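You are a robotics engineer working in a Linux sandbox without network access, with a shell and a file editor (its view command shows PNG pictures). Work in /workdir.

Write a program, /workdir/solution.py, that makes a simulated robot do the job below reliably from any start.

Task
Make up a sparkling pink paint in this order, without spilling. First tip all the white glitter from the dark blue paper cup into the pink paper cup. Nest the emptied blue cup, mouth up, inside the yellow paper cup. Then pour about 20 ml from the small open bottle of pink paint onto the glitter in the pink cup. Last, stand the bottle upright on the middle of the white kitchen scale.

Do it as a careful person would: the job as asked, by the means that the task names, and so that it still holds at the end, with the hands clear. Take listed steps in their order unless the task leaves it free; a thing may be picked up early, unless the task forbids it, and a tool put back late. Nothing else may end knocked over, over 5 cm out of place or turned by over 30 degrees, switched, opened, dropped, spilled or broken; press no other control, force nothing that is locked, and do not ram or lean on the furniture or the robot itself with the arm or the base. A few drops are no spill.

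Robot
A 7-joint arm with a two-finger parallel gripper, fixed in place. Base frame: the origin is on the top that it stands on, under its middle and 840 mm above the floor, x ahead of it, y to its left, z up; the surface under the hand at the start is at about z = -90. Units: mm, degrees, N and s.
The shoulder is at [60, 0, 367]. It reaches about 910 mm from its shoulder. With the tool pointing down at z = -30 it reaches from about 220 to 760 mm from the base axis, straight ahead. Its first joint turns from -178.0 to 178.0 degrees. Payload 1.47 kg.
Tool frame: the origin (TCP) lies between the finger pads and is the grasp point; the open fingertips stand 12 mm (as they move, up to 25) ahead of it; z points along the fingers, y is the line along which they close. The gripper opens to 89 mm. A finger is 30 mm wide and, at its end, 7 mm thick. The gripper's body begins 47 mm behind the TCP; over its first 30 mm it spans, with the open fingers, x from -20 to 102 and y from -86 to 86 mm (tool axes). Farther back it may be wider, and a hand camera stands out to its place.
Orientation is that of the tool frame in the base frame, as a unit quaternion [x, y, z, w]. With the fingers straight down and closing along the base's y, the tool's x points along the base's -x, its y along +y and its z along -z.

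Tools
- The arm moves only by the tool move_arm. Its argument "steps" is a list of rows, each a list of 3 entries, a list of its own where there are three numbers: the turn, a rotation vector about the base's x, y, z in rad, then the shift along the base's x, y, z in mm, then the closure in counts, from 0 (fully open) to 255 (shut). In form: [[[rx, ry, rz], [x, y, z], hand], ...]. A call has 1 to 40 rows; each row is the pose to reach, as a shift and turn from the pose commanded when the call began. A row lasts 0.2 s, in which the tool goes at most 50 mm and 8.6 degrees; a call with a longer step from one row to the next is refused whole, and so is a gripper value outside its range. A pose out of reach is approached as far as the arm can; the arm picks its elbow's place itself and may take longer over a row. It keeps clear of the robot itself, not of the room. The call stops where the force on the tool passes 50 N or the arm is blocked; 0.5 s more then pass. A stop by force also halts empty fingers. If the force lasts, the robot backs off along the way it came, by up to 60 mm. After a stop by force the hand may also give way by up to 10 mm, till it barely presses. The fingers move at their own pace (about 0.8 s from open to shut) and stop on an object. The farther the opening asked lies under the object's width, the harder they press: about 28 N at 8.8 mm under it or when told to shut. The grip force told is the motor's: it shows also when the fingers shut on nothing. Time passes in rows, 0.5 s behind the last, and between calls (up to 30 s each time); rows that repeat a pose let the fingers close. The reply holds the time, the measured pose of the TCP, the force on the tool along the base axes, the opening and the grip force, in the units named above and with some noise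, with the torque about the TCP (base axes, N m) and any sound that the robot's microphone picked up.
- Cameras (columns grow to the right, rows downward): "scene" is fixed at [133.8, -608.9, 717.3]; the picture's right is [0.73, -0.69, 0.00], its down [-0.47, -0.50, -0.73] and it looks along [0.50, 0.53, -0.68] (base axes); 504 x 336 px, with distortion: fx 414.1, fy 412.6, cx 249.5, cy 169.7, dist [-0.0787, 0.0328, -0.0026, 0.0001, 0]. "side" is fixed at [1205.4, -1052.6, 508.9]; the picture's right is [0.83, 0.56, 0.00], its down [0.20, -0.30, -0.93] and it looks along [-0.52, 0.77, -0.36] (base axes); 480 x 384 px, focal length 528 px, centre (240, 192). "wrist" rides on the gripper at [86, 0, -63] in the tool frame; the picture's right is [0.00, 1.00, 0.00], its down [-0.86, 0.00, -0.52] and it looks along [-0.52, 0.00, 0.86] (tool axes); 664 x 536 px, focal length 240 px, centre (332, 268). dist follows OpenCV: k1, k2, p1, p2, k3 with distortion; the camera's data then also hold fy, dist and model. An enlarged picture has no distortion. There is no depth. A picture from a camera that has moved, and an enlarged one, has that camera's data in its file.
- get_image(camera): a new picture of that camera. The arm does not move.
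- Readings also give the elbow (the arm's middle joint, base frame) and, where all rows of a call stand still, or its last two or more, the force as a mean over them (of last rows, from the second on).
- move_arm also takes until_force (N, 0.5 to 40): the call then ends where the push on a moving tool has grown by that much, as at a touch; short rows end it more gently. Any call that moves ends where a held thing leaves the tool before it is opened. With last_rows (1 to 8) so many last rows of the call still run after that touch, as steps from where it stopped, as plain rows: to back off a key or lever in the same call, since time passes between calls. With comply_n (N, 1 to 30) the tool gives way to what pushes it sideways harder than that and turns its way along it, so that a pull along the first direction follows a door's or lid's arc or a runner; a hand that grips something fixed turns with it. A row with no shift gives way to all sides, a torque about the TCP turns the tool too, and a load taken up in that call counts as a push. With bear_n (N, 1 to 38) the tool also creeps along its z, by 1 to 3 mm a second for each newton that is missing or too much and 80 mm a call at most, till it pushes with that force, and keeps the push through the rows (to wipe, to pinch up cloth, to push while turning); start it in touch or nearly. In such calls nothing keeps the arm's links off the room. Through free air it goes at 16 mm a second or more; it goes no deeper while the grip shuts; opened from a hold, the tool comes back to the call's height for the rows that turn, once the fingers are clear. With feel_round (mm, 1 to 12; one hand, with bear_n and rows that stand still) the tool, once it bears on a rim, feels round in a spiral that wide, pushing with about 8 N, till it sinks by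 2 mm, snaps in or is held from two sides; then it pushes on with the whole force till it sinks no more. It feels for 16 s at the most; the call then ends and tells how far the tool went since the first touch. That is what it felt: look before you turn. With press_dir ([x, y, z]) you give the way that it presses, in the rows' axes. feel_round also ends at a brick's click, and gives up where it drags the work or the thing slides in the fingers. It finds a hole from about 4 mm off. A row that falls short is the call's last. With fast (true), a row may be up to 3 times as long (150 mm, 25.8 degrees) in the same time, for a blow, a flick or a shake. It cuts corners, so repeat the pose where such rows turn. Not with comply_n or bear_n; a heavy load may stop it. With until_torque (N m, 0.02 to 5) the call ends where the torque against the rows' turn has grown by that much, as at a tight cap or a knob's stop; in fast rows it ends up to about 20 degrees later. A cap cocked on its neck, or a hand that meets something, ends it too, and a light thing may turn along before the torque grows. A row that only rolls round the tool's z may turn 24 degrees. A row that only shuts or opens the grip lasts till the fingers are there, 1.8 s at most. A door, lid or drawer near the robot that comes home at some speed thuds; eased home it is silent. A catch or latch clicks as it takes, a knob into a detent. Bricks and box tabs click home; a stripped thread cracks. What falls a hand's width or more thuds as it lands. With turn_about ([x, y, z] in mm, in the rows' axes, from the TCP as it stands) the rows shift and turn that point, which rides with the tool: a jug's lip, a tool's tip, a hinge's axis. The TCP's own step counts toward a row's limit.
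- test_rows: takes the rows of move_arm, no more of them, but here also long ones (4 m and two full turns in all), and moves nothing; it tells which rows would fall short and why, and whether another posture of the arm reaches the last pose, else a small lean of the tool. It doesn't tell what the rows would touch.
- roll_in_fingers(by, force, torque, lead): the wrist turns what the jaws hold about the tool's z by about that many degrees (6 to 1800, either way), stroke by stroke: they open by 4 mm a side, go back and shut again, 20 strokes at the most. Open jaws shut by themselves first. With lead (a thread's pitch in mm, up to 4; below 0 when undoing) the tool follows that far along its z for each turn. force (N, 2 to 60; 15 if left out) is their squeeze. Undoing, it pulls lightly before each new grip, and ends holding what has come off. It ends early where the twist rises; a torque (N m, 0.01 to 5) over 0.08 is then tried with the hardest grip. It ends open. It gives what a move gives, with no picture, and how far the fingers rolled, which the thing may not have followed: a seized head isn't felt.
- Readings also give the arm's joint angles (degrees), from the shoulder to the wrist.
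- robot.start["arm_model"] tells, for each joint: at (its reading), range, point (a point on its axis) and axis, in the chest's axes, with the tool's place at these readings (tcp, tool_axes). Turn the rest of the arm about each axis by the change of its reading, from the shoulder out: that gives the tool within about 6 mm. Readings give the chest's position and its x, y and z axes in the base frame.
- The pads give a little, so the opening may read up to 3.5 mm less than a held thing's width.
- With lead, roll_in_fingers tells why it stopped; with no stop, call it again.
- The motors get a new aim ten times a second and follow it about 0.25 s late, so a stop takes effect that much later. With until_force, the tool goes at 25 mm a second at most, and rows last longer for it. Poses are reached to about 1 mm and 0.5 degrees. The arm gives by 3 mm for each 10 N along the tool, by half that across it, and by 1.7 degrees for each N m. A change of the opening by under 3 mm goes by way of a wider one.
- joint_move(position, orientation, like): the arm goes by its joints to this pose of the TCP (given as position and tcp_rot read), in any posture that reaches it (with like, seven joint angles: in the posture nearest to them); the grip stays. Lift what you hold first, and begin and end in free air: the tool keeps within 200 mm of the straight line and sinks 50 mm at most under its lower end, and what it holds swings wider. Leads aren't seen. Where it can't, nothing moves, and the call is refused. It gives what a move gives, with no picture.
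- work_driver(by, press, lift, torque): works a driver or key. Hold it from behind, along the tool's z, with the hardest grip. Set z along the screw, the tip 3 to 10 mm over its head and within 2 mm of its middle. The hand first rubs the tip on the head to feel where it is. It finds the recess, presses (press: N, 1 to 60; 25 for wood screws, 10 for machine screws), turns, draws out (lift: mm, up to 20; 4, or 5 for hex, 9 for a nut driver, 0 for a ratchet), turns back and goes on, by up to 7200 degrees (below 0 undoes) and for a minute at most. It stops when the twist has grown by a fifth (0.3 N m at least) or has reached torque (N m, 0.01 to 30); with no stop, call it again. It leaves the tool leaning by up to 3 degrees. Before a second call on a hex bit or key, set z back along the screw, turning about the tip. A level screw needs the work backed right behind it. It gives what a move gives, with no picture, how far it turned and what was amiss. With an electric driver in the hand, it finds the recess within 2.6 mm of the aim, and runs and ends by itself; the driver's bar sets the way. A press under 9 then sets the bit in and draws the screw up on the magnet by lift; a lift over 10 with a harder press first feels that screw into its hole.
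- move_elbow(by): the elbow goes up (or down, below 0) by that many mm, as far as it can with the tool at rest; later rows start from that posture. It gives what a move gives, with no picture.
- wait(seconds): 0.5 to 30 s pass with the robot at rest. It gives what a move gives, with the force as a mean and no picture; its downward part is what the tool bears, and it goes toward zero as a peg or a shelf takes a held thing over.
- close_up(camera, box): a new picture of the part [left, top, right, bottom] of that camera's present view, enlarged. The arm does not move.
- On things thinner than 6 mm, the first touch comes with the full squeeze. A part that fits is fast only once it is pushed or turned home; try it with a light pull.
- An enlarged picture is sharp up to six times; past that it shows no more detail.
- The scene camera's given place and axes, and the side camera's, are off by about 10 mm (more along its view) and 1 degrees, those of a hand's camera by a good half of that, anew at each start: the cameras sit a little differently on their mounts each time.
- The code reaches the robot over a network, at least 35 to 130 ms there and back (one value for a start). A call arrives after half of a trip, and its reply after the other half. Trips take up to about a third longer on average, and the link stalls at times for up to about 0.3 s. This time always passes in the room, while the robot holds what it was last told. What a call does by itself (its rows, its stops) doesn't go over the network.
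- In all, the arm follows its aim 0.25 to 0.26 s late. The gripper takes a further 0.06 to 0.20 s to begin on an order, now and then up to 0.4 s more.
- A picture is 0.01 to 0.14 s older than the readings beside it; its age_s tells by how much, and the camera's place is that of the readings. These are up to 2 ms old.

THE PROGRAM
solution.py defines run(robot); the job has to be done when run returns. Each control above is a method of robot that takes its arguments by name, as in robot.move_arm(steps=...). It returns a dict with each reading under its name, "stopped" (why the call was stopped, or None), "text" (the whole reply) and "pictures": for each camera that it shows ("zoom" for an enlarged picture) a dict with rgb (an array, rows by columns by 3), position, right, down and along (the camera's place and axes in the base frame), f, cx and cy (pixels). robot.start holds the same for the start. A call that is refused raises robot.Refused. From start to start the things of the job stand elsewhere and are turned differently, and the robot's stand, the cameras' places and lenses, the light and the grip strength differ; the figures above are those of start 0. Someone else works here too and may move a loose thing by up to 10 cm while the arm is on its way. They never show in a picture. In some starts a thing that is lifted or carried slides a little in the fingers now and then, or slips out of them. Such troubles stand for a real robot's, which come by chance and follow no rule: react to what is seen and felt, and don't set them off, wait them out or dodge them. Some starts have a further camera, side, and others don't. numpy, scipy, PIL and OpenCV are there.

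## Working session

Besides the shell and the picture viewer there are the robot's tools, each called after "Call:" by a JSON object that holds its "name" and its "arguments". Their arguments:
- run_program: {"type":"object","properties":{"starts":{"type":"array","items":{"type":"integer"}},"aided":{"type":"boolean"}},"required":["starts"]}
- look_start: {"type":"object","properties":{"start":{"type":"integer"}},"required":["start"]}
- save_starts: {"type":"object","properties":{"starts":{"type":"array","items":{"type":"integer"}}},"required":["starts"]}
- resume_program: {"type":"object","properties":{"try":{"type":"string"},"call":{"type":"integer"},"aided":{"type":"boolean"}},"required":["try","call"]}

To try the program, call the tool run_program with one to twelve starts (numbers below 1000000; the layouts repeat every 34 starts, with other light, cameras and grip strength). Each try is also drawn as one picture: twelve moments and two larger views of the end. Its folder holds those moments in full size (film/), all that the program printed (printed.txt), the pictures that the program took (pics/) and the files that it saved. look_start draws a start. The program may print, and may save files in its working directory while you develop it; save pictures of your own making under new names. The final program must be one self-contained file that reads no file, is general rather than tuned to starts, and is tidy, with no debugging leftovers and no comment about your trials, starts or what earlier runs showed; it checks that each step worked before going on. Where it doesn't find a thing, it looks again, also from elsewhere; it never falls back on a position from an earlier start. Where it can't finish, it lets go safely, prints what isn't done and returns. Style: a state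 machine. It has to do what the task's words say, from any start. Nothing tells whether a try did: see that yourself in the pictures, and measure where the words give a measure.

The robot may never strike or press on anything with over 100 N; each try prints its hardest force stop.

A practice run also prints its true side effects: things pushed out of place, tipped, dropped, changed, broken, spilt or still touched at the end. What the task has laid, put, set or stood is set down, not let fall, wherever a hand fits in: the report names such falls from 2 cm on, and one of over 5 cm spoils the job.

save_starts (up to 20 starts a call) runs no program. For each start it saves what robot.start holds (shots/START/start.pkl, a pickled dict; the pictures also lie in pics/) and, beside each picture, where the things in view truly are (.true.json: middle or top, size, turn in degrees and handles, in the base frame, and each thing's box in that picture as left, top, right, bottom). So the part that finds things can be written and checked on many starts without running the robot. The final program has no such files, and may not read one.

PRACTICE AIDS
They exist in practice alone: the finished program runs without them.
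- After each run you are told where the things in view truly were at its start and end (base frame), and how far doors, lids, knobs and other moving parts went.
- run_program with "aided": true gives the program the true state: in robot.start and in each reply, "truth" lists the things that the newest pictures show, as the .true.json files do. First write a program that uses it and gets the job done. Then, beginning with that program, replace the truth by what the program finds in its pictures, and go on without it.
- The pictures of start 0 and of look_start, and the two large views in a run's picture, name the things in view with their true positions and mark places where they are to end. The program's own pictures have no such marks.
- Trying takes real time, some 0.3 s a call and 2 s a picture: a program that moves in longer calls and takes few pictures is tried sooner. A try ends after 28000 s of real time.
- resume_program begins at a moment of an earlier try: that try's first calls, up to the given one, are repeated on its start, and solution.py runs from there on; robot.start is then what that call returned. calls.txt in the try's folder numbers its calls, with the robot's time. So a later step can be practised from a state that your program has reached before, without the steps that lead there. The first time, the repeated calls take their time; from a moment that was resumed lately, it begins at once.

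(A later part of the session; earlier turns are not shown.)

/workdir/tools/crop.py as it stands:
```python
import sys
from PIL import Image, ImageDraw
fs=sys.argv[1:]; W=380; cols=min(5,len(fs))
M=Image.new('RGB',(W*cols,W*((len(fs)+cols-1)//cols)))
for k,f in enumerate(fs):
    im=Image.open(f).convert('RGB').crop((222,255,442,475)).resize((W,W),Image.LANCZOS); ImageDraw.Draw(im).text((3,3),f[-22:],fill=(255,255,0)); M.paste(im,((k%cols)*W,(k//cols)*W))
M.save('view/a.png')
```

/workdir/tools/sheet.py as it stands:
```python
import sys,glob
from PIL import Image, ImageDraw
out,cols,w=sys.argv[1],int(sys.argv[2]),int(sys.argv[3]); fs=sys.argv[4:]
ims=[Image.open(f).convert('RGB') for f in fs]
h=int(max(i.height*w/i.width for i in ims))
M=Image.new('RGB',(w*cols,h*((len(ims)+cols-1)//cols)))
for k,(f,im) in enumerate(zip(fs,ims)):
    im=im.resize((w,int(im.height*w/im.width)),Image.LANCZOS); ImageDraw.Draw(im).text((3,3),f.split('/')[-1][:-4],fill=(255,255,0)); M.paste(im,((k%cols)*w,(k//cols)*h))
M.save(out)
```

Call:
{"name": "run_program", "arguments": {"starts": [7,17,18,12,20,21,22,23], "aided": true}}

```text
start 7: the program ran to its end; ended at 294 s after 231 calls; force stops 0; side effects: none; picture: runs/028_start7/film.png
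truly, at the start (base frame, mm): paper cup middle [662.0, -464.0, -54.0], turned 158.0 degrees; paper cup middle [691.0, -260.0, -54.0], turned -151.0 degrees; paper cup middle [673.0, 31.0, -54.0], turned -171.0 degrees; paint bottle middle [328.0, -463.0, -46.0], turned -14.0 degrees; kitchen scale pan top [408.0, -213.0, -72.0], turned 0.0 degrees; lamp plug middle [630.0, 238.0, 70.0], turned 0.0 degrees
truly, at the end (base frame, mm): paper cup middle [673.0, 30.0, -30.0], turned -170.0 degrees; paper cup middle [691.0, -260.0, -54.0], turned -151.0 degrees; paper cup middle [673.0, 30.0, -54.0], turned -170.0 degrees; paint bottle middle [407.0, -213.0, -28.0], turned 121.0 degrees; kitchen scale pan top [408.0, -213.0, -72.0], turned 0.0 degrees; sponge middle [180.0, -90.0, 16.0]; kitchen scale middle [408.0, -231.0, -81.0], turned 0.0 degrees; kitchen scale tare button middle [463.0, -317.0, -71.0], slid to -0.0 (shut 0.0, open 2.0); cotton rag middle [-36.0, -56.0, 3.0], its own corners [[-167.0, -181.0, 3.0], [71.0, -189.0, 4.0], [83.0, 52.0, 3.0], [-153.0, 62.0, 5.0]], 100% lying open
truly, parts that move: kitchen scale tare button slides from 0 (shut) to 2 (open) mm: -0 at the start, -0 to -0 on the way, -0 at the end; lamp button slides from 0 (shut) to 3 (open) mm: -0 at the start, -0 to -0 on the way, -0 at the end
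The pink cup holds 0.8 ml of paint.
The pink cup holds 6.0 ml of paint.
The pink cup holds 8.7 ml of paint.
The pink cup holds 16.1 ml of paint.
The pink cup holds 20.5 ml of paint.
The bottle stands 0 mm from the middle of the pan.
The job is done.

start 17: the program ran to its end; ended at 303 s after 256 calls; force stops 0; side effects: none; picture: runs/028_start17/film.png
truly, at the start (base frame, mm): paper cup middle [315.0, 695.0, -54.0], turned 17.0 degrees; paper cup middle [184.0, 665.0, -54.0], turned 91.0 degrees; paper cup middle [164.0, 765.0, -54.0], turned 80.0 degrees; paint bottle middle [413.0, 685.0, -46.0], turned 50.0 degrees; kitchen scale pan top [65.0, 458.0, -72.0], turned 90.0 degrees
truly, at the end (base frame, mm): paper cup middle [164.0, 765.0, -27.0], turned 48.0 degrees; paper cup middle [184.0, 665.0, -54.0], turned 91.0 degrees; paper cup middle [164.0, 765.0, -54.0], turned 79.0 degrees; paint bottle middle [65.0, 457.0, -28.0], turned 120.0 degrees; kitchen scale pan top [65.0, 458.0, -72.0], turned 90.0 degrees; sponge middle [90.0, 230.0, 16.0]; kitchen scale tare button middle [169.0, 513.0, -71.0], slid to -0.0 (shut 0.0, open 2.0); kitchen scale middle [83.0, 458.0, -81.0], turned 90.0 degrees; cotton rag middle [56.0, 14.0, 3.0], its own corners [[181.0, -117.0, 3.0], [189.0, 121.0, 4.0], [-52.0, 133.0, 3.0], [-62.0, -103.0, 5.0]], 100% lying open
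truly, parts that move: kitchen scale tare button slides from 0 (shut) to 2 (open) mm: -0 at the start, -0 to -0 on the way, -0 at the end; lamp button slides from 0 (shut) to 3 (open) mm: -0 at the start, -0 to -0 on the way, -0 at the end
The pink cup holds 6.5 ml of paint.
The pink cup holds 10.0 ml of paint.
The pink cup holds 12.2 ml of paint.
POUR_PAINT: the bottle has slid far in the fingers
The pink cup holds 12.2 ml of paint.
The pink cup holds 20.5 ml of paint.
The bottle stands 0 mm from the middle of the pan.
The job is done.

start 18: the program ran to its end; ended at 302 s after 227 calls; force stops 0; side effects: none; picture: runs/028_start18/film.png
truly, at the start (base frame, mm): paper cup middle [730.0, -243.0, -54.0], turned -71.0 degrees; paper cup middle [688.0, -40.0, -54.0], turned 118.0 degrees; paper cup middle [541.0, 126.0, -54.0], turned -45.0 degrees; paint bottle middle [579.0, -118.0, -46.0], turned 122.0 degrees; kitchen scale pan top [408.0, -47.0, -72.0], turned 0.0 degrees; lamp plug middle [630.0, 238.0, 70.0], turned 0.0 degrees
truly, at the end (base frame, mm): paper cup middle [541.0, 126.0, -27.0], turned -11.0 degrees; paper cup middle [688.0, -40.0, -54.0], turned 118.0 degrees; paper cup middle [541.0, 126.0, -54.0], turned -45.0 degrees; paint bottle middle [407.0, -47.0, -28.0], turned -164.0 degrees; kitchen scale pan top [408.0, -47.0, -72.0], turned 0.0 degrees; sponge middle [180.0, -90.0, 16.0]; kitchen scale middle [408.0, -65.0, -81.0], turned 0.0 degrees; kitchen scale tare button middle [463.0, -151.0, -71.0], slid to -0.0 (shut 0.0, open 2.0); cotton rag middle [-36.0, -56.0, 3.0], its own corners [[-167.0, -181.0, 3.0], [71.0, -189.0, 4.0], [83.0, 52.0, 3.0], [-153.0, 62.0, 5.0]], 100% lying open
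truly, parts that move: kitchen scale tare button slides from 0 (shut) to 2 (open) mm: -0 at the start, -0 to -0 on the way, -0 at the end; lamp button slides from 0 (shut) to 3 (open) mm: -0 at the start, -0 to -0 on the way, -0 at the end
The pink cup holds 8.2 ml of paint.
The pink cup holds 10.0 ml of paint.
The pink cup holds 10.4 ml of paint.
The pink cup holds 14.3 ml of paint.
The pink cup holds 20.0 ml of paint.
The bottle stands 1 mm from the middle of the pan.
The job is done.

start 12: the program ran to its end; ended at 208 s after 155 calls; force stops 0; side effects: none; picture: runs/028_start12/film.png
truly, at the start (base frame, mm): paper cup middle [695.0, 422.0, -54.0], turned 130.0 degrees; paper cup middle [522.0, 394.0, -54.0], turned 124.0 degrees; paper cup middle [299.0, 493.0, -54.0], turned -158.0 degrees; paint bottle middle [600.0, 144.0, -46.0], turned -147.0 degrees; kitchen scale pan top [417.0, 231.0, -72.0], turned 45.0 degrees; lamp plug middle [278.0, 684.0, 70.0], turned 45.0 degrees; sponge middle [191.0, 134.0, 16.0]
truly, at the end (base frame, mm): paper cup middle [303.0, 494.0, -26.0], turned 166.0 degrees; paper cup middle [560.0, 487.0, -54.0], turned 129.0 degrees; paper cup middle [303.0, 494.0, -54.0], turned -163.0 degrees; paint bottle middle [415.0, 231.0, -28.0], turned -155.0 degrees; kitchen scale pan top [417.0, 231.0, -72.0], turned 45.0 degrees; sponge middle [191.0, 134.0, 16.0]; kitchen scale middle [429.0, 218.0, -81.0], turned 45.0 degrees; kitchen scale tare button middle [529.0, 196.0, -71.0], slid to -0.0 (shut 0.0, open 2.0); cotton rag middle [14.0, 5.0, 3.0], its own corners [[10.0, -175.0, 3.0], [184.0, -13.0, 4.0], [22.0, 167.0, 3.0], [-152.0, 6.0, 5.0]], 100% lying open
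truly, parts that move: kitchen scale tare button slides from 0 (shut) to 2 (open) mm: -0 at the start, -0 to -0 on the way, -0 at the end; lamp button slides from 0 (shut) to 3 (open) mm: -0 at the start, -0 to -0 on the way, -0 at the end
The pink cup holds 13.0 ml of paint.
The pink cup holds 18.3 ml of paint.
The bottle stands 0 mm from the middle of the pan.
The job is done.

start 20: the program ran to its end; ended at 224 s after 173 calls; force stops 0; side effects: none; picture: runs/028_start20/film.png
truly, at the start (base frame, mm): paper cup middle [629.0, -485.0, -54.0], turned -96.0 degrees; paper cup middle [760.0, -182.0, -54.0], turned -56.0 degrees; paper cup middle [683.0, 48.0, -54.0], turned 23.0 degrees; paint bottle middle [471.0, -377.0, -46.0], turned 144.0 degrees; kitchen scale pan top [458.0, -174.0, -72.0], turned 0.0 degrees; sponge middle [230.0, -90.0, 16.0]
truly, at the end (base frame, mm): paper cup middle [683.0, 48.0, -28.0], turned -49.0 degrees; paper cup middle [760.0, -182.0, -54.0], turned -56.0 degrees; paper cup middle [683.0, 48.0, -54.0], turned 23.0 degrees; paint bottle middle [457.0, -175.0, -28.0], turned 148.0 degrees; kitchen scale pan top [458.0, -174.0, -72.0], turned 0.0 degrees; sponge middle [230.0, -90.0, 16.0]; kitchen scale middle [458.0, -192.0, -81.0], turned 0.0 degrees; kitchen scale tare button middle [513.0, -278.0, -71.0], slid to -0.0 (shut 0.0, open 2.0); cotton rag middle [14.0, -56.0, 3.0], its own corners [[-117.0, -181.0, 3.0], [121.0, -189.0, 4.0], [133.0, 52.0, 3.0], [-103.0, 62.0, 5.0]], 100% lying open
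truly, parts that move: kitchen scale tare button slides from 0 (shut) to 2 (open) mm: -0 at the start, -0 to -0 on the way, -0 at the end; lamp button slides from 0 (shut) to 3 (open) mm: -0 at the start, -0 to -0 on the way, -0 at the end; top supply chest drawer slides from 0 (shut) to 343 (open) mm: 0 at the start, 0 to 0 on the way, 0 at the end
The pink cup holds 20.5 ml of paint.
STAND_BOTTLE: there is no clear way to put it down
STAND_BOTTLE: there is no clear way to put it down
STAND_BOTTLE: there is no clear way to put it down
The bottle stands 1 mm from the middle of the pan.
The job is done.

start 21: the program ran to its end; ended at 240 s after 206 calls; force stops 0; side effects: none; picture: runs/028_start21/film.png
truly, at the start (base frame, mm): paper cup middle [302.0, -762.0, -54.0], turned -64.0 degrees; paper cup middle [377.0, -494.0, -54.0], turned 72.0 degrees; paper cup middle [592.0, -390.0, -54.0], turned 126.0 degrees; paint bottle middle [270.0, -617.0, -46.0], turned -152.0 degrees; kitchen scale pan top [310.0, -334.0, -72.0], turned -45.0 degrees; lamp plug middle [684.0, -207.0, 70.0], turned -45.0 degrees; kitchen scale middle [298.0, -347.0, -81.0], turned -45.0 degrees; kitchen scale tare button middle [276.0, -447.0, -71.0], slid to -0.0 (shut 0.0, open 2.0); lamp cord middle [699.0, -310.0, -65.0]; sponge middle [134.0, -120.0, 16.0]
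truly, at the end (base frame, mm): paper cup middle [592.0, -389.0, -30.0], turned -31.0 degrees; paper cup middle [376.0, -502.0, -54.0], turned 71.0 degrees; paper cup middle [592.0, -389.0, -54.0], turned 126.0 degrees; paint bottle middle [311.0, -332.0, -28.0], turned -50.0 degrees; kitchen scale pan top [310.0, -334.0, -72.0], turned -45.0 degrees; sponge middle [134.0, -120.0, 16.0]; kitchen scale middle [298.0, -347.0, -81.0], turned -45.0 degrees; kitchen scale tare button middle [276.0, -447.0, -71.0], slid to -0.0 (shut 0.0, open 2.0); cotton rag middle [5.0, 57.0, 3.0], its own corners [[-175.0, 61.0, 3.0], [-13.0, -113.0, 4.0], [167.0, 49.0, 3.0], [6.0, 223.0, 5.0]], 100% lying open
truly, parts that move: kitchen scale tare button slides from 0 (shut) to 2 (open) mm: -0 at the start, -0 to -0 on the way, -0 at the end; lamp button slides from 0 (shut) to 3 (open) mm: -0 at the start, -0 to -0 on the way, -0 at the end
TAKE_BOTTLE: it is not clear how the bottle sits in the hand
The pink cup holds 14.3 ml of paint.
POUR_PAINT: the bottle has slid far in the fingers
The pink cup holds 14.3 ml of paint.
The pink cup holds 19.6 ml of paint.
The bottle stands 3 mm from the middle of the pan.
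The job is done.

start 22: the program ran to its end; ended at 167 s after 131 calls; force stops 0; side effects: none; picture: runs/028_start22/film.png
truly, at the start (base frame, mm): paper cup middle [514.0, -388.0, -54.0], turned -83.0 degrees; paper cup middle [750.0, -112.0, -54.0], turned 127.0 degrees; paper cup middle [783.0, 92.0, -54.0], turned -125.0 degrees; paint bottle middle [516.0, -287.0, -46.0], turned 1.0 degrees; kitchen scale pan top [458.0, -123.0, -72.0], turned 0.0 degrees; kitchen scale tare button middle [513.0, -227.0, -71.0], slid to -0.0 (shut 0.0, open 2.0); kitchen scale middle [458.0, -141.0, -81.0], turned 0.0 degrees; sponge middle [230.0, -40.0, 16.0]
truly, at the end (base frame, mm): paper cup middle [783.0, 92.0, -30.0], turned -13.0 degrees; paper cup middle [750.0, -112.0, -54.0], turned 127.0 degrees; paper cup middle [783.0, 92.0, -54.0], turned -125.0 degrees; paint bottle middle [457.0, -125.0, -28.0], turned -1.0 degrees; kitchen scale pan top [458.0, -123.0, -72.0], turned 0.0 degrees; sponge middle [230.0, -40.0, 16.0]; kitchen scale middle [458.0, -141.0, -81.0], turned 0.0 degrees; kitchen scale tare button middle [513.0, -227.0, -71.0], slid to -0.0 (shut 0.0, open 2.0); cotton rag middle [14.0, -6.0, 3.0], its own corners [[-117.0, -131.0, 3.0], [121.0, -139.0, 4.0], [133.0, 102.0, 3.0], [-103.0, 112.0, 5.0]], 100% lying open; lamp plug middle [680.0, 288.0, 70.0], turned 0.0 degrees
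truly, parts that move: kitchen scale tare button slides from 0 (shut) to 2 (open) mm: -0 at the start, -0 to -0 on the way, -0 at the end; lamp button slides from 0 (shut) to 3 (open) mm: -0 at the start, -0 to -0 on the way, -0 at the end
The pink cup holds 20.0 ml of paint.
The bottle stands 3 mm from the middle of the pan.
The job is done.

start 23: the program ran to its end; ended at 265 s after 219 calls; force stops 0; side effects: none; picture: runs/028_start23/film.png
truly, at the start (base frame, mm): paper cup middle [736.0, 463.0, -54.0], turned 164.0 degrees; paper cup middle [503.0, 433.0, -54.0], turned -130.0 degrees; paper cup middle [414.0, 380.0, -54.0], turned -99.0 degrees; paint bottle middle [414.0, 161.0, -46.0], turned -161.0 degrees; kitchen scale pan top [257.0, 320.0, -72.0], turned 45.0 degrees; sponge middle [120.0, 134.0, 16.0]; kitchen scale middle [269.0, 308.0, -81.0], turned 45.0 degrees; kitchen scale tare button middle [369.0, 286.0, -71.0], slid to -0.0 (shut 0.0, open 2.0); lamp plug middle [207.0, 684.0, 70.0], turned 45.0 degrees
truly, at the end (base frame, mm): paper cup middle [416.0, 381.0, -30.0], turned 169.0 degrees; paper cup middle [503.0, 433.0, -54.0], turned -130.0 degrees; paper cup middle [416.0, 381.0, -54.0], turned -101.0 degrees; paint bottle middle [258.0, 319.0, -28.0], turned -122.0 degrees; kitchen scale pan top [257.0, 320.0, -72.0], turned 45.0 degrees; sponge middle [120.0, 134.0, 16.0]; kitchen scale middle [269.0, 308.0, -81.0], turned 45.0 degrees; kitchen scale tare button middle [369.0, 286.0, -71.0], slid to -0.0 (shut 0.0, open 2.0)
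truly, parts that move: kitchen scale tare button slides from 0 (shut) to 2 (open) mm: -0 at the start, -0 to -0 on the way, -0 at the end; lamp button slides from 0 (shut) to 3 (open) mm: -0 at the start, -0 to -0 on the way, -0 at the end
The pink cup holds 17.8 ml of paint.
The bottle stands 34 mm from the middle of the pan.
The bottle stands 35 mm from the middle of the pan.
The bottle stands 1 mm from the middle of the pan.
The job is done.
```

```bash
cd /workdir; python3 tools/summ.py 028 | cut -c1-900; echo; awk '/stand_bottle/{f=1} f' runs/028_start23/log.txt | grep -v "refine\|find_slide\|wait\|grip" | cut -c1-150 | head -70
```

```text
028_start7 P42 g0.02 g0.239 shift63:yellow=None low0.5 shift69:yellow=None noglance70y P42 ml0.0 ml0.0 ml0.78 ml5.60 ml6.03 ml5.16 ml8.66 ml8.22 ml8.22 ml15.2 ml16.0 ml16.0 ml20.4 shift219:scale=None low-0.6 1300 s
028_start12 P42 g0.003 H57:[1.4, -0.6, 4.4]24/23 g0.329 H61:[1.3, -1.0, 3.7]3/0 H65:[0.9, -1.2, 4.4]3/0 shift65:yellow=None H68:[0.6, -2.3, 4.3]3/0 low0.2 H71:[-1.6, -4.0, 4.4]7/0 shift71:yellow=None noglance72y P36 ml13.0 ml13.0 ml13.0 ml18.2 shift143:scale=None low0.8 639 s
028_start17 P42 H39:[1.0, 1.4, 4.6]3/4 H44:[1.4, 0.9, 5.3]56/55 H52:[0.9, 0.5, 4.7]4/4 g0.024 H56:[1.2, 0.6, 5.3]17/17 g0.274 H60:[0.9, 1.4, 5.3]6/5 H64:[1.3, 0.5, 5.5]1/0 shift64:yellow=None H67:[1.1, 0.6, 5.2]1/0 low1.0 H70:[0.7, 0.3, 5.6]1/0 shift70:yellow=None noglance71y P48 ml6.47 ml6.03 ml6.03 ml9.97 ml9.53 ml9.97 ml11.7 ml12.1 ml11.7 <173 POUR_PAINT: the bottle has slid far in the fingers> H183:[-2.9, 0.4, 0.6]3/0 low-0.3 P48 ml12.1 ml12.1 ml12.1 ml20.4 TEST238 shift244:scale=None low0.3 1125 s
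028_start18 P42 g0.022 g0.249 noglance61y shift64:yellow=None low0.6 shift69:yellow=None P48 ml7.78 ml7.78 ml8.22 ml9.53 ml9.97 ml9.53 ml10.4 ml10.4 ml10.4 cost175:3.5 ml10.8 ml10.8 ml14.3 ml20.0 shift215:scale=None low-1.0 1186 s
028_start20 P42 g0.036 g0.262 shift63:yellow=None noglance64y low0.4 shift69:yellow=None noglance70y P42 ml20.4 cost113:inf <113 STAND_BOTTLE: there is no clear way to put it down> cost117:inf <117 STAND_BOTTLE: there is no clear way to put it down> cost121:inf <121 STAND_BOTTLE: there is no clear way to put it down> low0.3 P42 shift161:scale=None low0.0 607 s
028_start21 P42 g0.004 g0.229 shift63:yellow=None low0.5 shift69:yellow=None noglance70y P42 noslide93 <93 TAKE_BOTTLE: it is not clear how the bottle sits in the hand> noslide94 H94:[1.0, 0.6, -23.5]3/0 noslide98 H98:[-1.0, 0.3, -25.7]4/0 noslide103 H103:[-0.8, 0.3, -26.2]51/55 H111:[1.9, -1.1, -7.7]4/1 ml13.4 ml14.3 ml13.4 <124 POUR_PAINT: the bottle has slid far in the fingers> low-1.0 P42 ml13.9 ml14.3 ml13.9 ml19.5 H194:[3.1, 1.7, -0.0]2/0 shift194:scale=None low0.7 808 s
028_start22 P55 g0.034 g0.244 shift63:yellow=None noglance64y low0.6 shift69:yellow=None noglance70y P42 ml20.0 cost116:5.2 shift119:scale=None low0.5 511 s
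028_start23 P42 g0.022 g0.247 shift64:yellow=None low0.1 shift70:yellow=None noglance71y P55 cost98:4.1 cost102:3.9 ml17.8 low0.1 P36 shift162:scale=None low-0.2 P42 shift207:scale=None low-0.1 717 s

113 stand_bottle/locate/look     move7 t=153.4 p=[252.9, 160.8, 151.0] F=[0.6, -0.6, -0.1] w=32.8 g=28.6 q=[13, 10, -24, 168, -101, -39, 3]  
        truth: bottle[253, 161, 146, 0]
114 stand_bottle/locate/look/check_hold PIC wrist wrist
      [check_hold] HOLDERR [ 2.   0.2 -1.1] tilt 0 vs 0
      [update] blue[416.7 380.7] pink[502.6 432.5]
      [costs] best 0.3 of 34/99 
116 stand_bottle/locate/look     move1 t=154.9 p=[252.8, 161.1, 150.7] F=[-0.1, -0.2, -0.5] w=32.8 g=27.4 q=[13, 10, -24, 168, -102, -39, 3]  
117 stand_bottle/locate/look/check_hold PIC wrist wrist
      [check_hold] HOLDERR [ 1.7  0.  -0.8] tilt 0 vs 0
      [update] blue[417.1 380.8] pink[503.2 432.8]
      [costs] best 0.6 of 45/99 
119 stand_bottle/locate/look     move3 t=156.9 p=[253.0, 127.7, 242.7] F=[-0.1, 0.4, -0.3] w=32.8 g=28.1 q=[12, -11, -25, 158, -138, -47, 47]  
        truth: bottle[253, 127, 238, 0]
120 stand_bottle/locate/look/check_hold PIC wrist wrist
      [check_hold] HOLDERR [ 1.1  0.2 -0.8] tilt 0 vs 0
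      [update] blue[417. 381.] pink[503.2 433. ]
      [costs] best 0.0 of 40/99 
122 stand_bottle/locate/look     move3 t=159.1 p=[295.5, 160.6, 167.7] F=[0.6, -0.2, -1.3] w=32.8 g=27.6 q=[16, 17, -21, 147, -122, -48, 20]  
        truth: bottle[296, 160, 163, 0]
123 stand_bottle/locate/look/check_hold PIC wrist wrist
      [check_hold] HOLDERR [ 1.1 -0.1 -0.8] tilt 0 vs 0
      [update] blue[417.  380.7] pink[503.2 432.7] scale[283.1 293.4]
      [costs] best 0.6 of 5/11 113.0
125 stand_bottle/hover           move6 t=161.6 p=[283.0, 295.2, 60.2] F=[0.1, -0.6, -1.7] w=32.8 g=27.6 q=[25, 40, -5, 137, -95, -38, 4]  
        truth: bottle[283, 295, 55, 0]
126 stand_bottle/hover/check_hold PIC wrist wrist
      [check_hold] HOLDERR [ 1.6  0.3 -0.3] tilt 0 vs 0
      [shift] scale 0.5 [283.4 293.8 -89.2]
127 stand_bottle/lower           move4 t=163.3 p=[282.5, 295.6, 1.1] F=[-0.7, -0.2, -0.7] w=32.8 g=27.8 q=[22, 51, -2, 134, -84, -37, -10]  
        truth: bottle[283, 295, -4, 0]
128 stand_bottle/lower/check_hold PIC wrist wrist
      [check_hold] HOLDERR [ 1.5  0.9 -1.2] tilt 0 vs 0
129 stand_bottle/lower           move1 t=164.5 p=[282.2, 295.4, 0.9] F=[-0.6, -0.3, 0.1] w=32.8 g=28.2 q=[22, 51, -2, 134, -84, -37, -10]  
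        truth: bottle[282, 295, -4, 0]
130 stand_bottle/lower           move13 t=167.2 p=[282.2, 295.0, -23.2] F=[0.2, -0.7, -0.1] w=32.8 g=28.2 q=[23, 56, -2, 132, -80, -38, -14] stopped i
        truth: bottle[282, 295, -28, 0]
      [lower] 0.1
131 stand_bottle/let_go/set_fingers move1 t=168.4 p=[282.2, 295.0, -23.3] F=[-0.5, -0.3, 0.7] w=60.8 g=0.0 q=[23, 56, -2, 132, -80, -38, -14]  
132 check_bottle/rise            move5 t=170.0 p=[281.6, 295.3, 91.2] F=[0.3, -0.3, 0.2] w=60.8 g=0.0 q=[25, 34, -5, 138, -101, -39, 13]  
      [costs] best 0.8 of 53/99 
134 check_bottle/locate/look     move6 t=171.9 p=[324.4, 188.0, 72.5] F=[0.8, 0.1, -0.6] w=60.8 g=0.1 q=[18, 34, -11, 165, -48, -52, -17]  
135 check_bottle/locate/look     PIC wrist wrist
      [update] blue[417.  381.2] bottle[282.7 295.1]
      [costs] best 0.8 of 31/99 
137 check_bottle/locate/look     move3 t=173.7 p=[378.5, 120.2, 120.5] F=[0.8, -0.3, -0.8] w=60.8 g=0.0 q=[3, 24, -18, 154, -85, -42, 5]  
138 check_bottle/locate/look     PIC wrist wrist
      [update] blue[416.7 380.9] bottle[282.  295.7] pink[503.1 432.5] scale[258.3 318.4]
PRINT The bottle stands 34 mm from the middle of the pan.
140 take_bottle/take/reset_posture move9 t=176.7 p=[423.6, 426.5, 172.1] F=[-0.1, 0.1, -0.1] w=60.8 g=0.0 q=[37, 29, -3, 115, -104, -20, 77]  
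141 take_bottle/take/reset_posture/straighten join t=179.5 p=[423.2, 425.6, 169.4] F=[0.3, 0.1, -0.6] w=60.8 g=0.1 q=[50, 27, -1, 140, -1, -32, 1]  
142 take_bottle/take/set_fingers move1 t=180.2 p=[423.5, 425.6, 169.4] F=[0.3, 0.6, -0.4] w=60.8 g=0.0 q=[50, 27, -1, 140, -1, -32, 1]  
      [costs] best 0.8 of 54/99 
144 take_bottle/take/surround/locate/look move7 t=183.1 p=[325.0, 191.2, 72.9] F=[0.0, -0.2, 0.4] w=60.8 g=0.0 q=[18, 34, -11, 165, -47, -52, -17]  
145 take_bottle/take/surround/locate/look PIC wrist wrist
      [update] blue[417.3 381.1] bottle[282.8 295. ]
      [best_pitch] 36.0
      [costs] best 1.0 of 5/55 short 0 128.0
147 take_bottle/take/surround    move8 t=188.2 p=[318.8, 250.7, 18.0] F=[0.1, -0.7, 0.5] w=60.8 g=0.1 q=[18, 68, -10, 104, -115, -66, 4]  
148 take_bottle/take/surround/stays PIC wrist wrist
      [shift] bottle 0.5 [282.3 294.9 -71.2]
149 take_bottle/take/surround    move5 t=190.0 p=[281.9, 296.0, -23.1] F=[0.1, 0.9, 0.0] w=60.8 g=0.1 q=[20, 74, -4, 104, -110, -59, 1]  
150 take_bottle/take/surround/stays PIC wrist wrist
      [shift] bottle 0.9 [283.2 294.9 -71.2]
151 take_bottle/take             move1 t=191.0 p=[282.4, 295.9, -22.6] F=[-0.5, 0.1, -0.2] w=60.8 g=0.0 q=[20, 74, -4, 104, -110, -59, 1]  
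        truth: bottle[283, 296, -28, 0]
155 take_bottle/take             move15 t=198.3 p=[283.5, 295.4, 97.6] F=[0.8, 1.2, -0.2] w=32.8 g=27.4 q=[22, 52, -6, 118, -114, -62, 9]  
        truth: bottle[284, 295, 93, 0]
156 take_bottle/take/check_hold  PIC wrist wrist
      [check_hold] HOLDERR [ 0.4 -0.3 -0.1] tilt 0 vs 0
      [costs] best 1.3 of 16/99 
```

```bash
cd /workdir; sed -n '/^ 88 /,/^112 /p' runs/028_start21/log.txt | cut -c1-170; python3 tools/crop.py runs/028_start21/p{093,098,103,111}.png; cp view/a.png view/b.png; python3 tools/sheet.py view/a.png 3 640 runs/028_start23/p{114,120,123,126,138}.png view/b.png
```

```text
 88 take_bottle/take             move1 t=110.1 p=[269.4, -616.0, -41.2] F=[-0.2, -0.2, 0.0] w=61.0 g=0.1 q=[-68, 74, -4, 99, -2, -41, 6]  
 89 take_bottle/take/grip/set_fingers move1 t=111.3 p=[269.4, -616.1, -41.1] F=[-0.3, 0.8, 1.0] w=33.0 g=26.2 q=[-68, 74, -4, 99, -2, -41, 6]  
 90 take_bottle/take/grip/wait   wait t=112.4 p=[269.4, -616.1, -41.1] F=[0.9, 0.1, 0.7] w=33.0 g=26.2 q=[-68, 74, -4, 99, -2, -41, 6]  
 91 take_bottle/take/grip/wait   wait t=113.4 p=[269.4, -616.1, -41.1] F=[0.5, -0.1, 1.1] w=33.0 g=25.5 q=[-68, 74, -4, 99, -2, -41, 6]  
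 92 take_bottle/take             move15 t=117.0 p=[269.4, -616.3, 78.8] F=[0.9, 1.0, -0.8] w=31.5 g=26.6 q=[-68, 52, -5, 114, -4, -35, 6]  
        truth: bottle[270, -616, 51, 3]
 93 take_bottle/take/check_hold  PIC wrist wrist
      [refine_slide] [ 4.4 -1.6 -3.5  0.   1.1] e-0.00 shares [24 11 25  0  0]
      [refine_slide] [-1.  -0.9 -7.   0.   2.1] e0.00 shares [10 14 30  0  0]
      [find_slide] None
PRINT TAKE_BOTTLE: it is not clear how the bottle sits in the hand
 94 recover/check_hold           PIC wrist wrist
      [refine_slide] [ 4.9 -1.6 -1.7  0.   1. ] e-0.00 shares [29 10 24  0  0]
      [refine_slide] [ 0.1 -1.3 -2.4  0.   4. ] e0.00 shares [14 18 25  0  0]
      [find_slide] None
      [check_hold] HOLDERR [  1.    0.6 -23.5] tilt 3 vs 0
 95 recover/rise                 move1 t=118.9 p=[269.6, -617.0, 90.1] F=[0.3, -0.2, -1.3] w=31.5 g=25.8 q=[-68, 51, -5, 115, -4, -34, 6]  
        truth: bottle[270, -617, 62, 3]
      [costs] best 0.0 of 58/99 
 97 pour_paint/begin_pour/locate/look move6 t=121.0 p=[311.5, -392.0, 82.0] F=[0.2, 0.3, -0.8] w=31.5 g=26.0 q=[-56, 44, -1, 150, 0, -62, 1]  
        truth: bottle[311, -391, 52, 5]
 98 pour_paint/begin_pour/locate/look/check_hold PIC wrist wrist
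      [refine_slide] [ 2.4  1.1 -5.7  0.  14.9] e0.00 shares [22 39 16  0  0]
      [refine_slide] [ 1.2  0.7 -3.7 -0.  -2.1] e-0.00 shares [40 11 18  0  0]
      [find_slide] None
      [check_hold] HOLDERR [ -1.    0.3 -25.7] tilt 4 vs 0
      [update] blue[ 592.1 -388.7] pink[ 376.1 -493.7]
 99 pour_paint/begin_pour/glance/enlarged PIC zoom scene
      [glance] pink [ 373. -498.] vs [ 376.1 -493.7]
      [costs] best 0.4 of 89/264 [-27. -20. -40.   0.]
101 pour_paint/begin_pour        move4 t=123.5 p=[375.2, -487.2, 66.1] F=[0.4, 0.9, -0.1] w=31.5 g=25.7 q=[-48, 50, -2, 127, 17, -45, 1]  
        truth: bottle[375, -486, 36, 5]
102 pour_paint/begin_pour/tilt   move25 t=129.2 p=[409.8, -500.0, 35.8] F=[-0.2, 0.1, -1.4] w=31.5 g=26.2 q=[-9, 65, -48, 100, 78, 33, 77]  
        truth: cup[379, -496, -54, 0] bottle[435, -504, 19, 51]
103 pour_paint/begin_pour/check_hold PIC wrist wrist
      [refine_slide] [4.5 1.6 0.1 0.  0.2] e0.00 shares [65 12  8  0  0]
      [refine_slide] [-0.9 -1.2  0.3  0.   3.2] e-0.00 shares [36  8 12  0  0]
      [find_slide] None
      [check_hold] HOLDERR [ -0.8   0.3 -26.2] tilt 51 vs 55
      [shift] pink 3.4 [ 378.6 -496.   -89.4]
      [costs] best 0.2 of 1/1 
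105 pour_paint/begin_pour/tilt   move2 t=130.9 p=[410.0, -499.9, 35.8] F=[-0.5, 0.2, -1.4] w=31.5 g=25.9 q=[-9, 65, -48, 100, 78, 33, 77]  
106 pour_paint                   move14 t=134.4 p=[410.1, -500.0, 35.9] F=[0.4, 0.5, -0.5] w=31.5 g=25.7 q=[-12, 63, -45, 101, 74, 30, 78]  
107 pour_paint/wait              wait t=138.0 p=[410.0, -500.0, 35.9] F=[1.1, -0.4, -0.2] w=31.5 g=26.3 q=[-12, 63, -45, 101, 74, 30, 78]  
108 pour_paint/end_pour/tilt     move25 t=143.7 p=[375.2, -486.5, 66.0] F=[0.7, 0.6, -0.3] w=31.5 g=26.2 q=[-49, 50, -2, 127, 17, -45, 1]  
        truth: cup[376, -502, -54, 0] bottle[375, -486, 36, 4]
      [costs] best 0.0 of 64/99 
110 check_paint/locate/look      move3 t=145.0 p=[311.2, -392.8, 81.8] F=[-0.1, 0.4, -0.4] w=31.5 g=25.5 q=[-56, 44, -2, 150, -1, -62, 2]  
        truth: bottle[311, -392, 52, 4]
111 check_paint/locate/look/check_hold PIC wrist wrist
      [refine_slide] [ -3.    1.4 -17.8   0.   -0.5] e-0.00 shares [27 27 42  0  0]
      [refine_slide] [ 1.   0.6 -4.4 -0.   4.4] e-0.00 shares [32 10 16  0  0]
      [find_slide] [ -3.    1.4 -17.8   0.   -0.5]
      [check_hold] HOLDERR [ 1.9 -1.1 -7.7] tilt 4 vs 1
      [update] blue[ 591.9 -388.5] pink[ 374.9 -500.8]
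112 check_paint/enlarged         PIC zoom wrist
```

View /workdir/view/a.png

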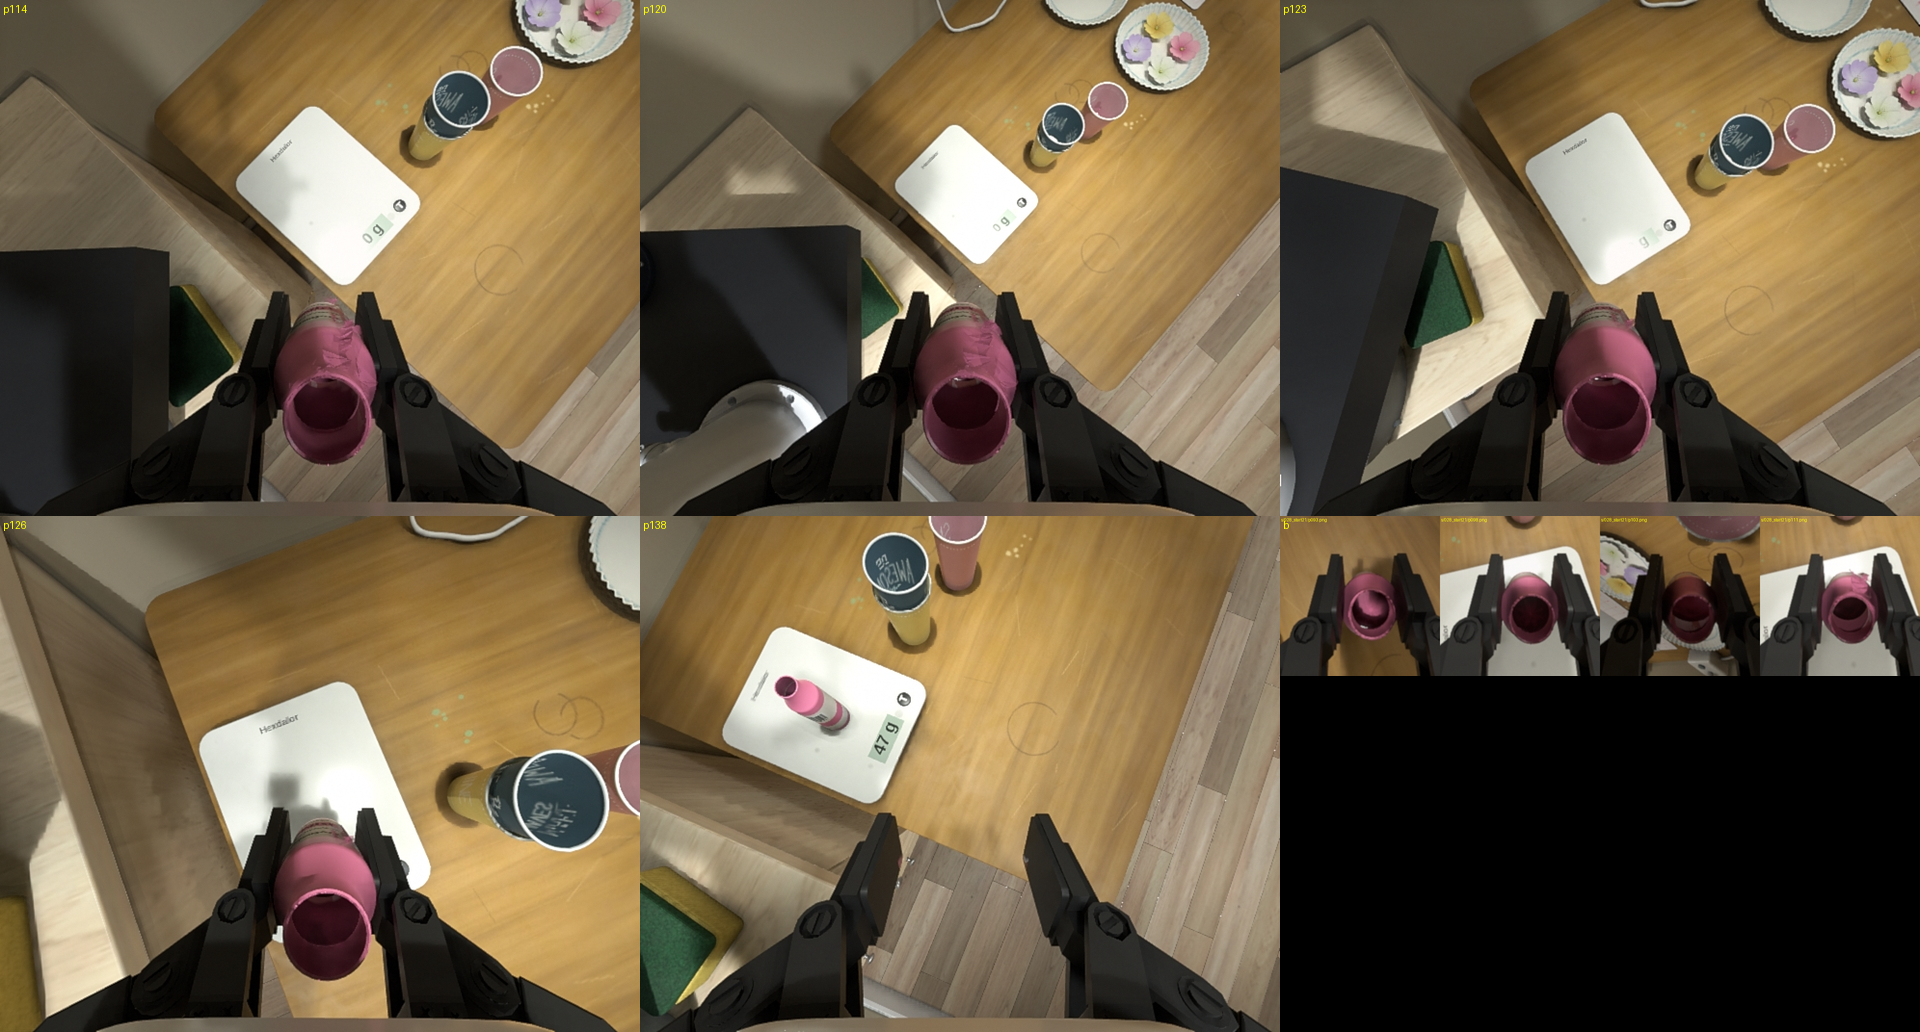

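```bash
cd /workdir; sed -n '/^ 9[3-9] /,/^163 /p' runs/028_start20/log.txt | grep -v "refine\|find_slide\|wait\|grip\|HOLDERR\|truth\|PIC" | sed 's/F=.*q=/q=/' | cut -c1-150 | head -80; cat tools/t_plan.py | head -30
```

```text
      [costs] best 0.0 of 65/99 
 95 pour_paint/begin_pour/locate/look move10 t=128.8 p=[640.2, -150.2, 80.1] q=[-14, 49, -1, 126, 0, -43, 1]  
      [update] blue[683.1  51.7] pink[ 759.2 -180.7]
      [glance] pink [ 767.5 -176.5] vs [ 759.2 -180.7]
      [costs] best 0.3 of 101/264 [-29.  20.  40.   0.]
 99 pour_paint/begin_pour        move4 t=131.6 p=[754.3, -184.7, 66.3] q=[-50, 72, 33, 87, -55, -10, -1]  
100 pour_paint/begin_pour/tilt   move25 t=137.3 p=[784.1, -205.8, 35.0] q=[-42, 89, 60, 48, -64, 52, -120]  
      [shift] pink 2.9 [ 761.4 -182.6  -90.7]
      [costs] best 0.3 of 1/1 
103 pour_paint/begin_pour/tilt   move2 t=138.9 p=[784.0, -205.7, 34.9] q=[-42, 89, 60, 48, -64, 52, -120]  
104 pour_paint                   move14 t=142.3 p=[783.6, -205.8, 34.6] q=[-41, 87, 55, 49, -59, 50, -121]  
106 pour_paint/end_pour/tilt     move23 t=151.8 p=[753.7, -185.4, 65.4] q=[-51, 72, 34, 89, -46, -10, -11]  
      [costs] best 0.0 of 65/99 
108 check_paint/locate/look      move4 t=153.4 p=[642.6, -149.7, 80.8] q=[-16, 49, 2, 126, 1, -43, -2]  
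      [update] blue[683.7  51. ] pink[ 759.4 -181.3]
      [paint_volume] 20.474999999999998
PRINT The pink cup holds 20.5 ml of paint.
      [costs] best 0.6 of 26/99 
112 stand_bottle/locate/look     move11 t=157.1 p=[255.7, -196.5, 104.7] q=[-62, 45, -30, 159, -83, -70, -21]  
      [update] blue[686.9  51. ] pink[ 757.2 -181.8] scale[ 455.7 -173.6]
      [costs] best inf of 0/11 -99.0
PRINT STAND_BOTTLE: there is no clear way to put it down
      [costs] best 0.6 of 18/99 
116 stand_bottle/locate/look     move1 t=159.3 p=[254.9, -197.1, 105.7] q=[-62, 44, -30, 159, -83, -70, -21]  
      [update] blue[688.3  51.6] pink[ 758.6 -181.7] scale[ 456.2 -173.4]
      [costs] best inf of 0/11 -99.0
PRINT STAND_BOTTLE: there is no clear way to put it down
      [costs] best 0.6 of 18/99 
120 stand_bottle/locate/look     move1 t=161.4 p=[255.9, -196.3, 106.5] q=[-62, 44, -30, 159, -83, -69, -21]  
      [update] blue[688.7  51.2] pink[ 758.8 -182.2] scale[ 456.2 -173.8]
      [costs] best inf of 0/11 -99.0
PRINT STAND_BOTTLE: there is no clear way to put it down
      [costs] best 0.1 of 59/99 
124 recover/set_down/look        move7 t=164.7 p=[378.0, -293.8, 96.3] q=[-44, 41, 1, 157, 0, -67, -1]  
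      [update] pink[ 758.1 -182.4]
      [costs] best 0.4 of 3/11 -88.0
127 recover/set_down/hover       move6 t=167.4 p=[470.1, -378.4, 42.4] q=[-19, 61, 0, 103, 83, -45, -22]  
129 recover/set_down/lower       move4 t=169.3 p=[468.6, -378.0, -16.3] q=[-19, 71, 0, 96, 80, -44, -17]  
131 recover/set_down/lower       move1 t=170.5 p=[468.6, -378.0, -16.2] q=[-19, 71, 0, 96, 80, -44, -17]  
132 recover/set_down/lower       move11 t=173.4 p=[470.0, -378.4, -42.0] q=[-18, 76, -1, 92, 80, -44, -16] stopped in row 11: the force on the tool ch
      [lower] 0.3
133 recover/set_down/let_go/set_fingers move1 t=174.8 p=[468.7, -377.8, -42.0] q=[-18, 76, -1, 92, 80, -44, -16]  
134 recover/set_down/rise        move6 t=176.6 p=[469.3, -377.1, 88.3] q=[-19, 54, 0, 106, 88, -44, -28]  
136 recover/reset_posture        move6 t=178.5 p=[593.5, -169.1, 167.1] q=[-4, 61, 16, 72, 112, -72, -51]  
137 recover/reset_posture/straighten join t=182.3 p=[593.4, -170.6, 169.4] q=[-18, 27, 1, 140, 1, -32, -1]  
139 take_bottle/take/reset_posture move1 t=183.2 p=[593.3, -170.6, 169.3] q=[-18, 27, 1, 140, 1, -32, -1]  
140 take_bottle/take/reset_posture/straighten join t=183.9 p=[593.3, -170.6, 169.4] q=[-18, 27, 1, 140, 1, -32, -1]  
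141 take_bottle/take/set_fingers move1 t=184.7 p=[593.3, -170.6, 169.3] q=[-18, 27, 1, 140, 1, -32, -1]  
      [costs] best 0.0 of 83/99 
143 take_bottle/take/surround/locate/look move7 t=186.9 p=[397.2, -311.2, 59.7] q=[-37, 38, -6, 150, -5, -42, 6]  
      [update] bottle[ 468.4 -378.1] scale[ 456.6 -174.6]
      [best_pitch] 42.0
      [costs] best 0.7 of 6/55 short 0 -88.0
146 take_bottle/take/surround    move6 t=191.9 p=[465.3, -327.1, 3.8] q=[3, 68, -17, 105, 95, -32, -12]  
      [shift] bottle 0.6 [ 467.9 -378.1  -90.7]
148 take_bottle/take/surround    move5 t=193.7 p=[467.2, -377.7, -43.4] q=[-3, 78, -18, 93, 93, -30, -13]  
      [shift] bottle 0.7 [ 467.8 -377.4  -90.7]
150 take_bottle/take             move1 t=194.7 p=[467.2, -377.7, -43.1] q=[-3, 78, -18, 93, 93, -30, -13]  
154 take_bottle/take             move15 t=202.6 p=[468.5, -378.1, 76.5] q=[-4, 58, -17, 105, 98, -32, -27]  
      [costs] best 1.4 of 24/99 
157 stand_bottle/locate/look     move14 t=206.6 p=[269.3, -246.2, 106.9] q=[-51, 52, -38, 137, -96, -76, -6]  
      [update] pink[ 758.5 -181.6] scale[ 456.3 -173.5]
      [costs] best 1.4 of 3/11 -84.0
160 stand_bottle/hover           move14 t=210.8 p=[455.3, -175.2, 59.5] q=[-10, 56, 18, 120, 88, -62, -8]  
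      [shift] scale None [ 456.3 -173.5  -90.7]
162 stand_bottle/lower           move4 t=212.6 p=[455.7, -174.6, -0.1] q=[-7, 66, 15, 114, 84, -62, -3]  
import sys,json,glob,time; sys.path.insert(0,'/workdir/lib')
import pickle, numpy as np, sol as S
from types import SimpleNamespace as NS
np.set_printoptions(precision=1,suppress=True,linewidth=220)
def truth(s):
    out={}; cups=[]
    for f in sorted(glob.glob(f'shots/{s}/pics/*.true.json')):
        T=json.load(open(f))['things']; c=[t for t in T if t['name']=='paper cup']
        if len(c)==3: out.update(zip(S.CUPS,[t['centre'][:2] for t in c]))
        for t in T:
            if t['name']=='paint bottle': out['bottle']=t['centre'][:2]
            if t['name']=='kitchen scale pan': out['scale']=t['top'][:2]; out['yaw']=t['yaw']
    return out
def setup(s):
    st=pickle.load(open(f'shots/{s}/start.pkl','rb')); T=truth(s)
    robot=NS(start=st); arm=S.Arm(robot); room=S.Room(robot)
    for n in S.THINGS: room.things[n]=S.Thing(S.at_height(T[n],-90),*{'bottle':(17,88),'scale':(128,18)}.get(n,(32.3,71)))
    feet=np.array([t.foot for t in room.things.values()])
    room.table=S.find_table(S.View(st['pictures']['wrist']),feet,-90)
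    sc=room.things['scale'].foot; near=sc@S.level(T['yaw'])-103
    if room.table is None or abs(room.table.heading-T['yaw'])>3: room.table=S.Table(T['yaw'],near,205,-510)
    room.table.near=near
    P=S.Planner(arm,room); az=S.bearing(feet.mean(0))
    arm.aim=S.pose(S.SHOULDER*[1,1,0]+560*S.level(az)+120*S.UP,S.tool_axes(az,45))
    j=list(P.kinematics.follow(np.radians([[az,0,0,100,0,20,0]]),np.array([[arm.aim]]*8)))[0]; arm.joints=j[-1,0]
    return arm,room,P
names=['tipU','tipL','padU','padL','brk','link','knuck','body']; names=names+[n+'-' for n in names]+['cam','cambr','fl1','fl2','fl3']
if __name__=='__main__':
  for s in map(int,sys.argv[1:]):
    arm,room,P=setup(s); print(s,np.array(S.astuple(room.table)),{n:int(np.linalg.norm(t.foot[:2]-[60,0])) for n,t in room.things.items()})
```

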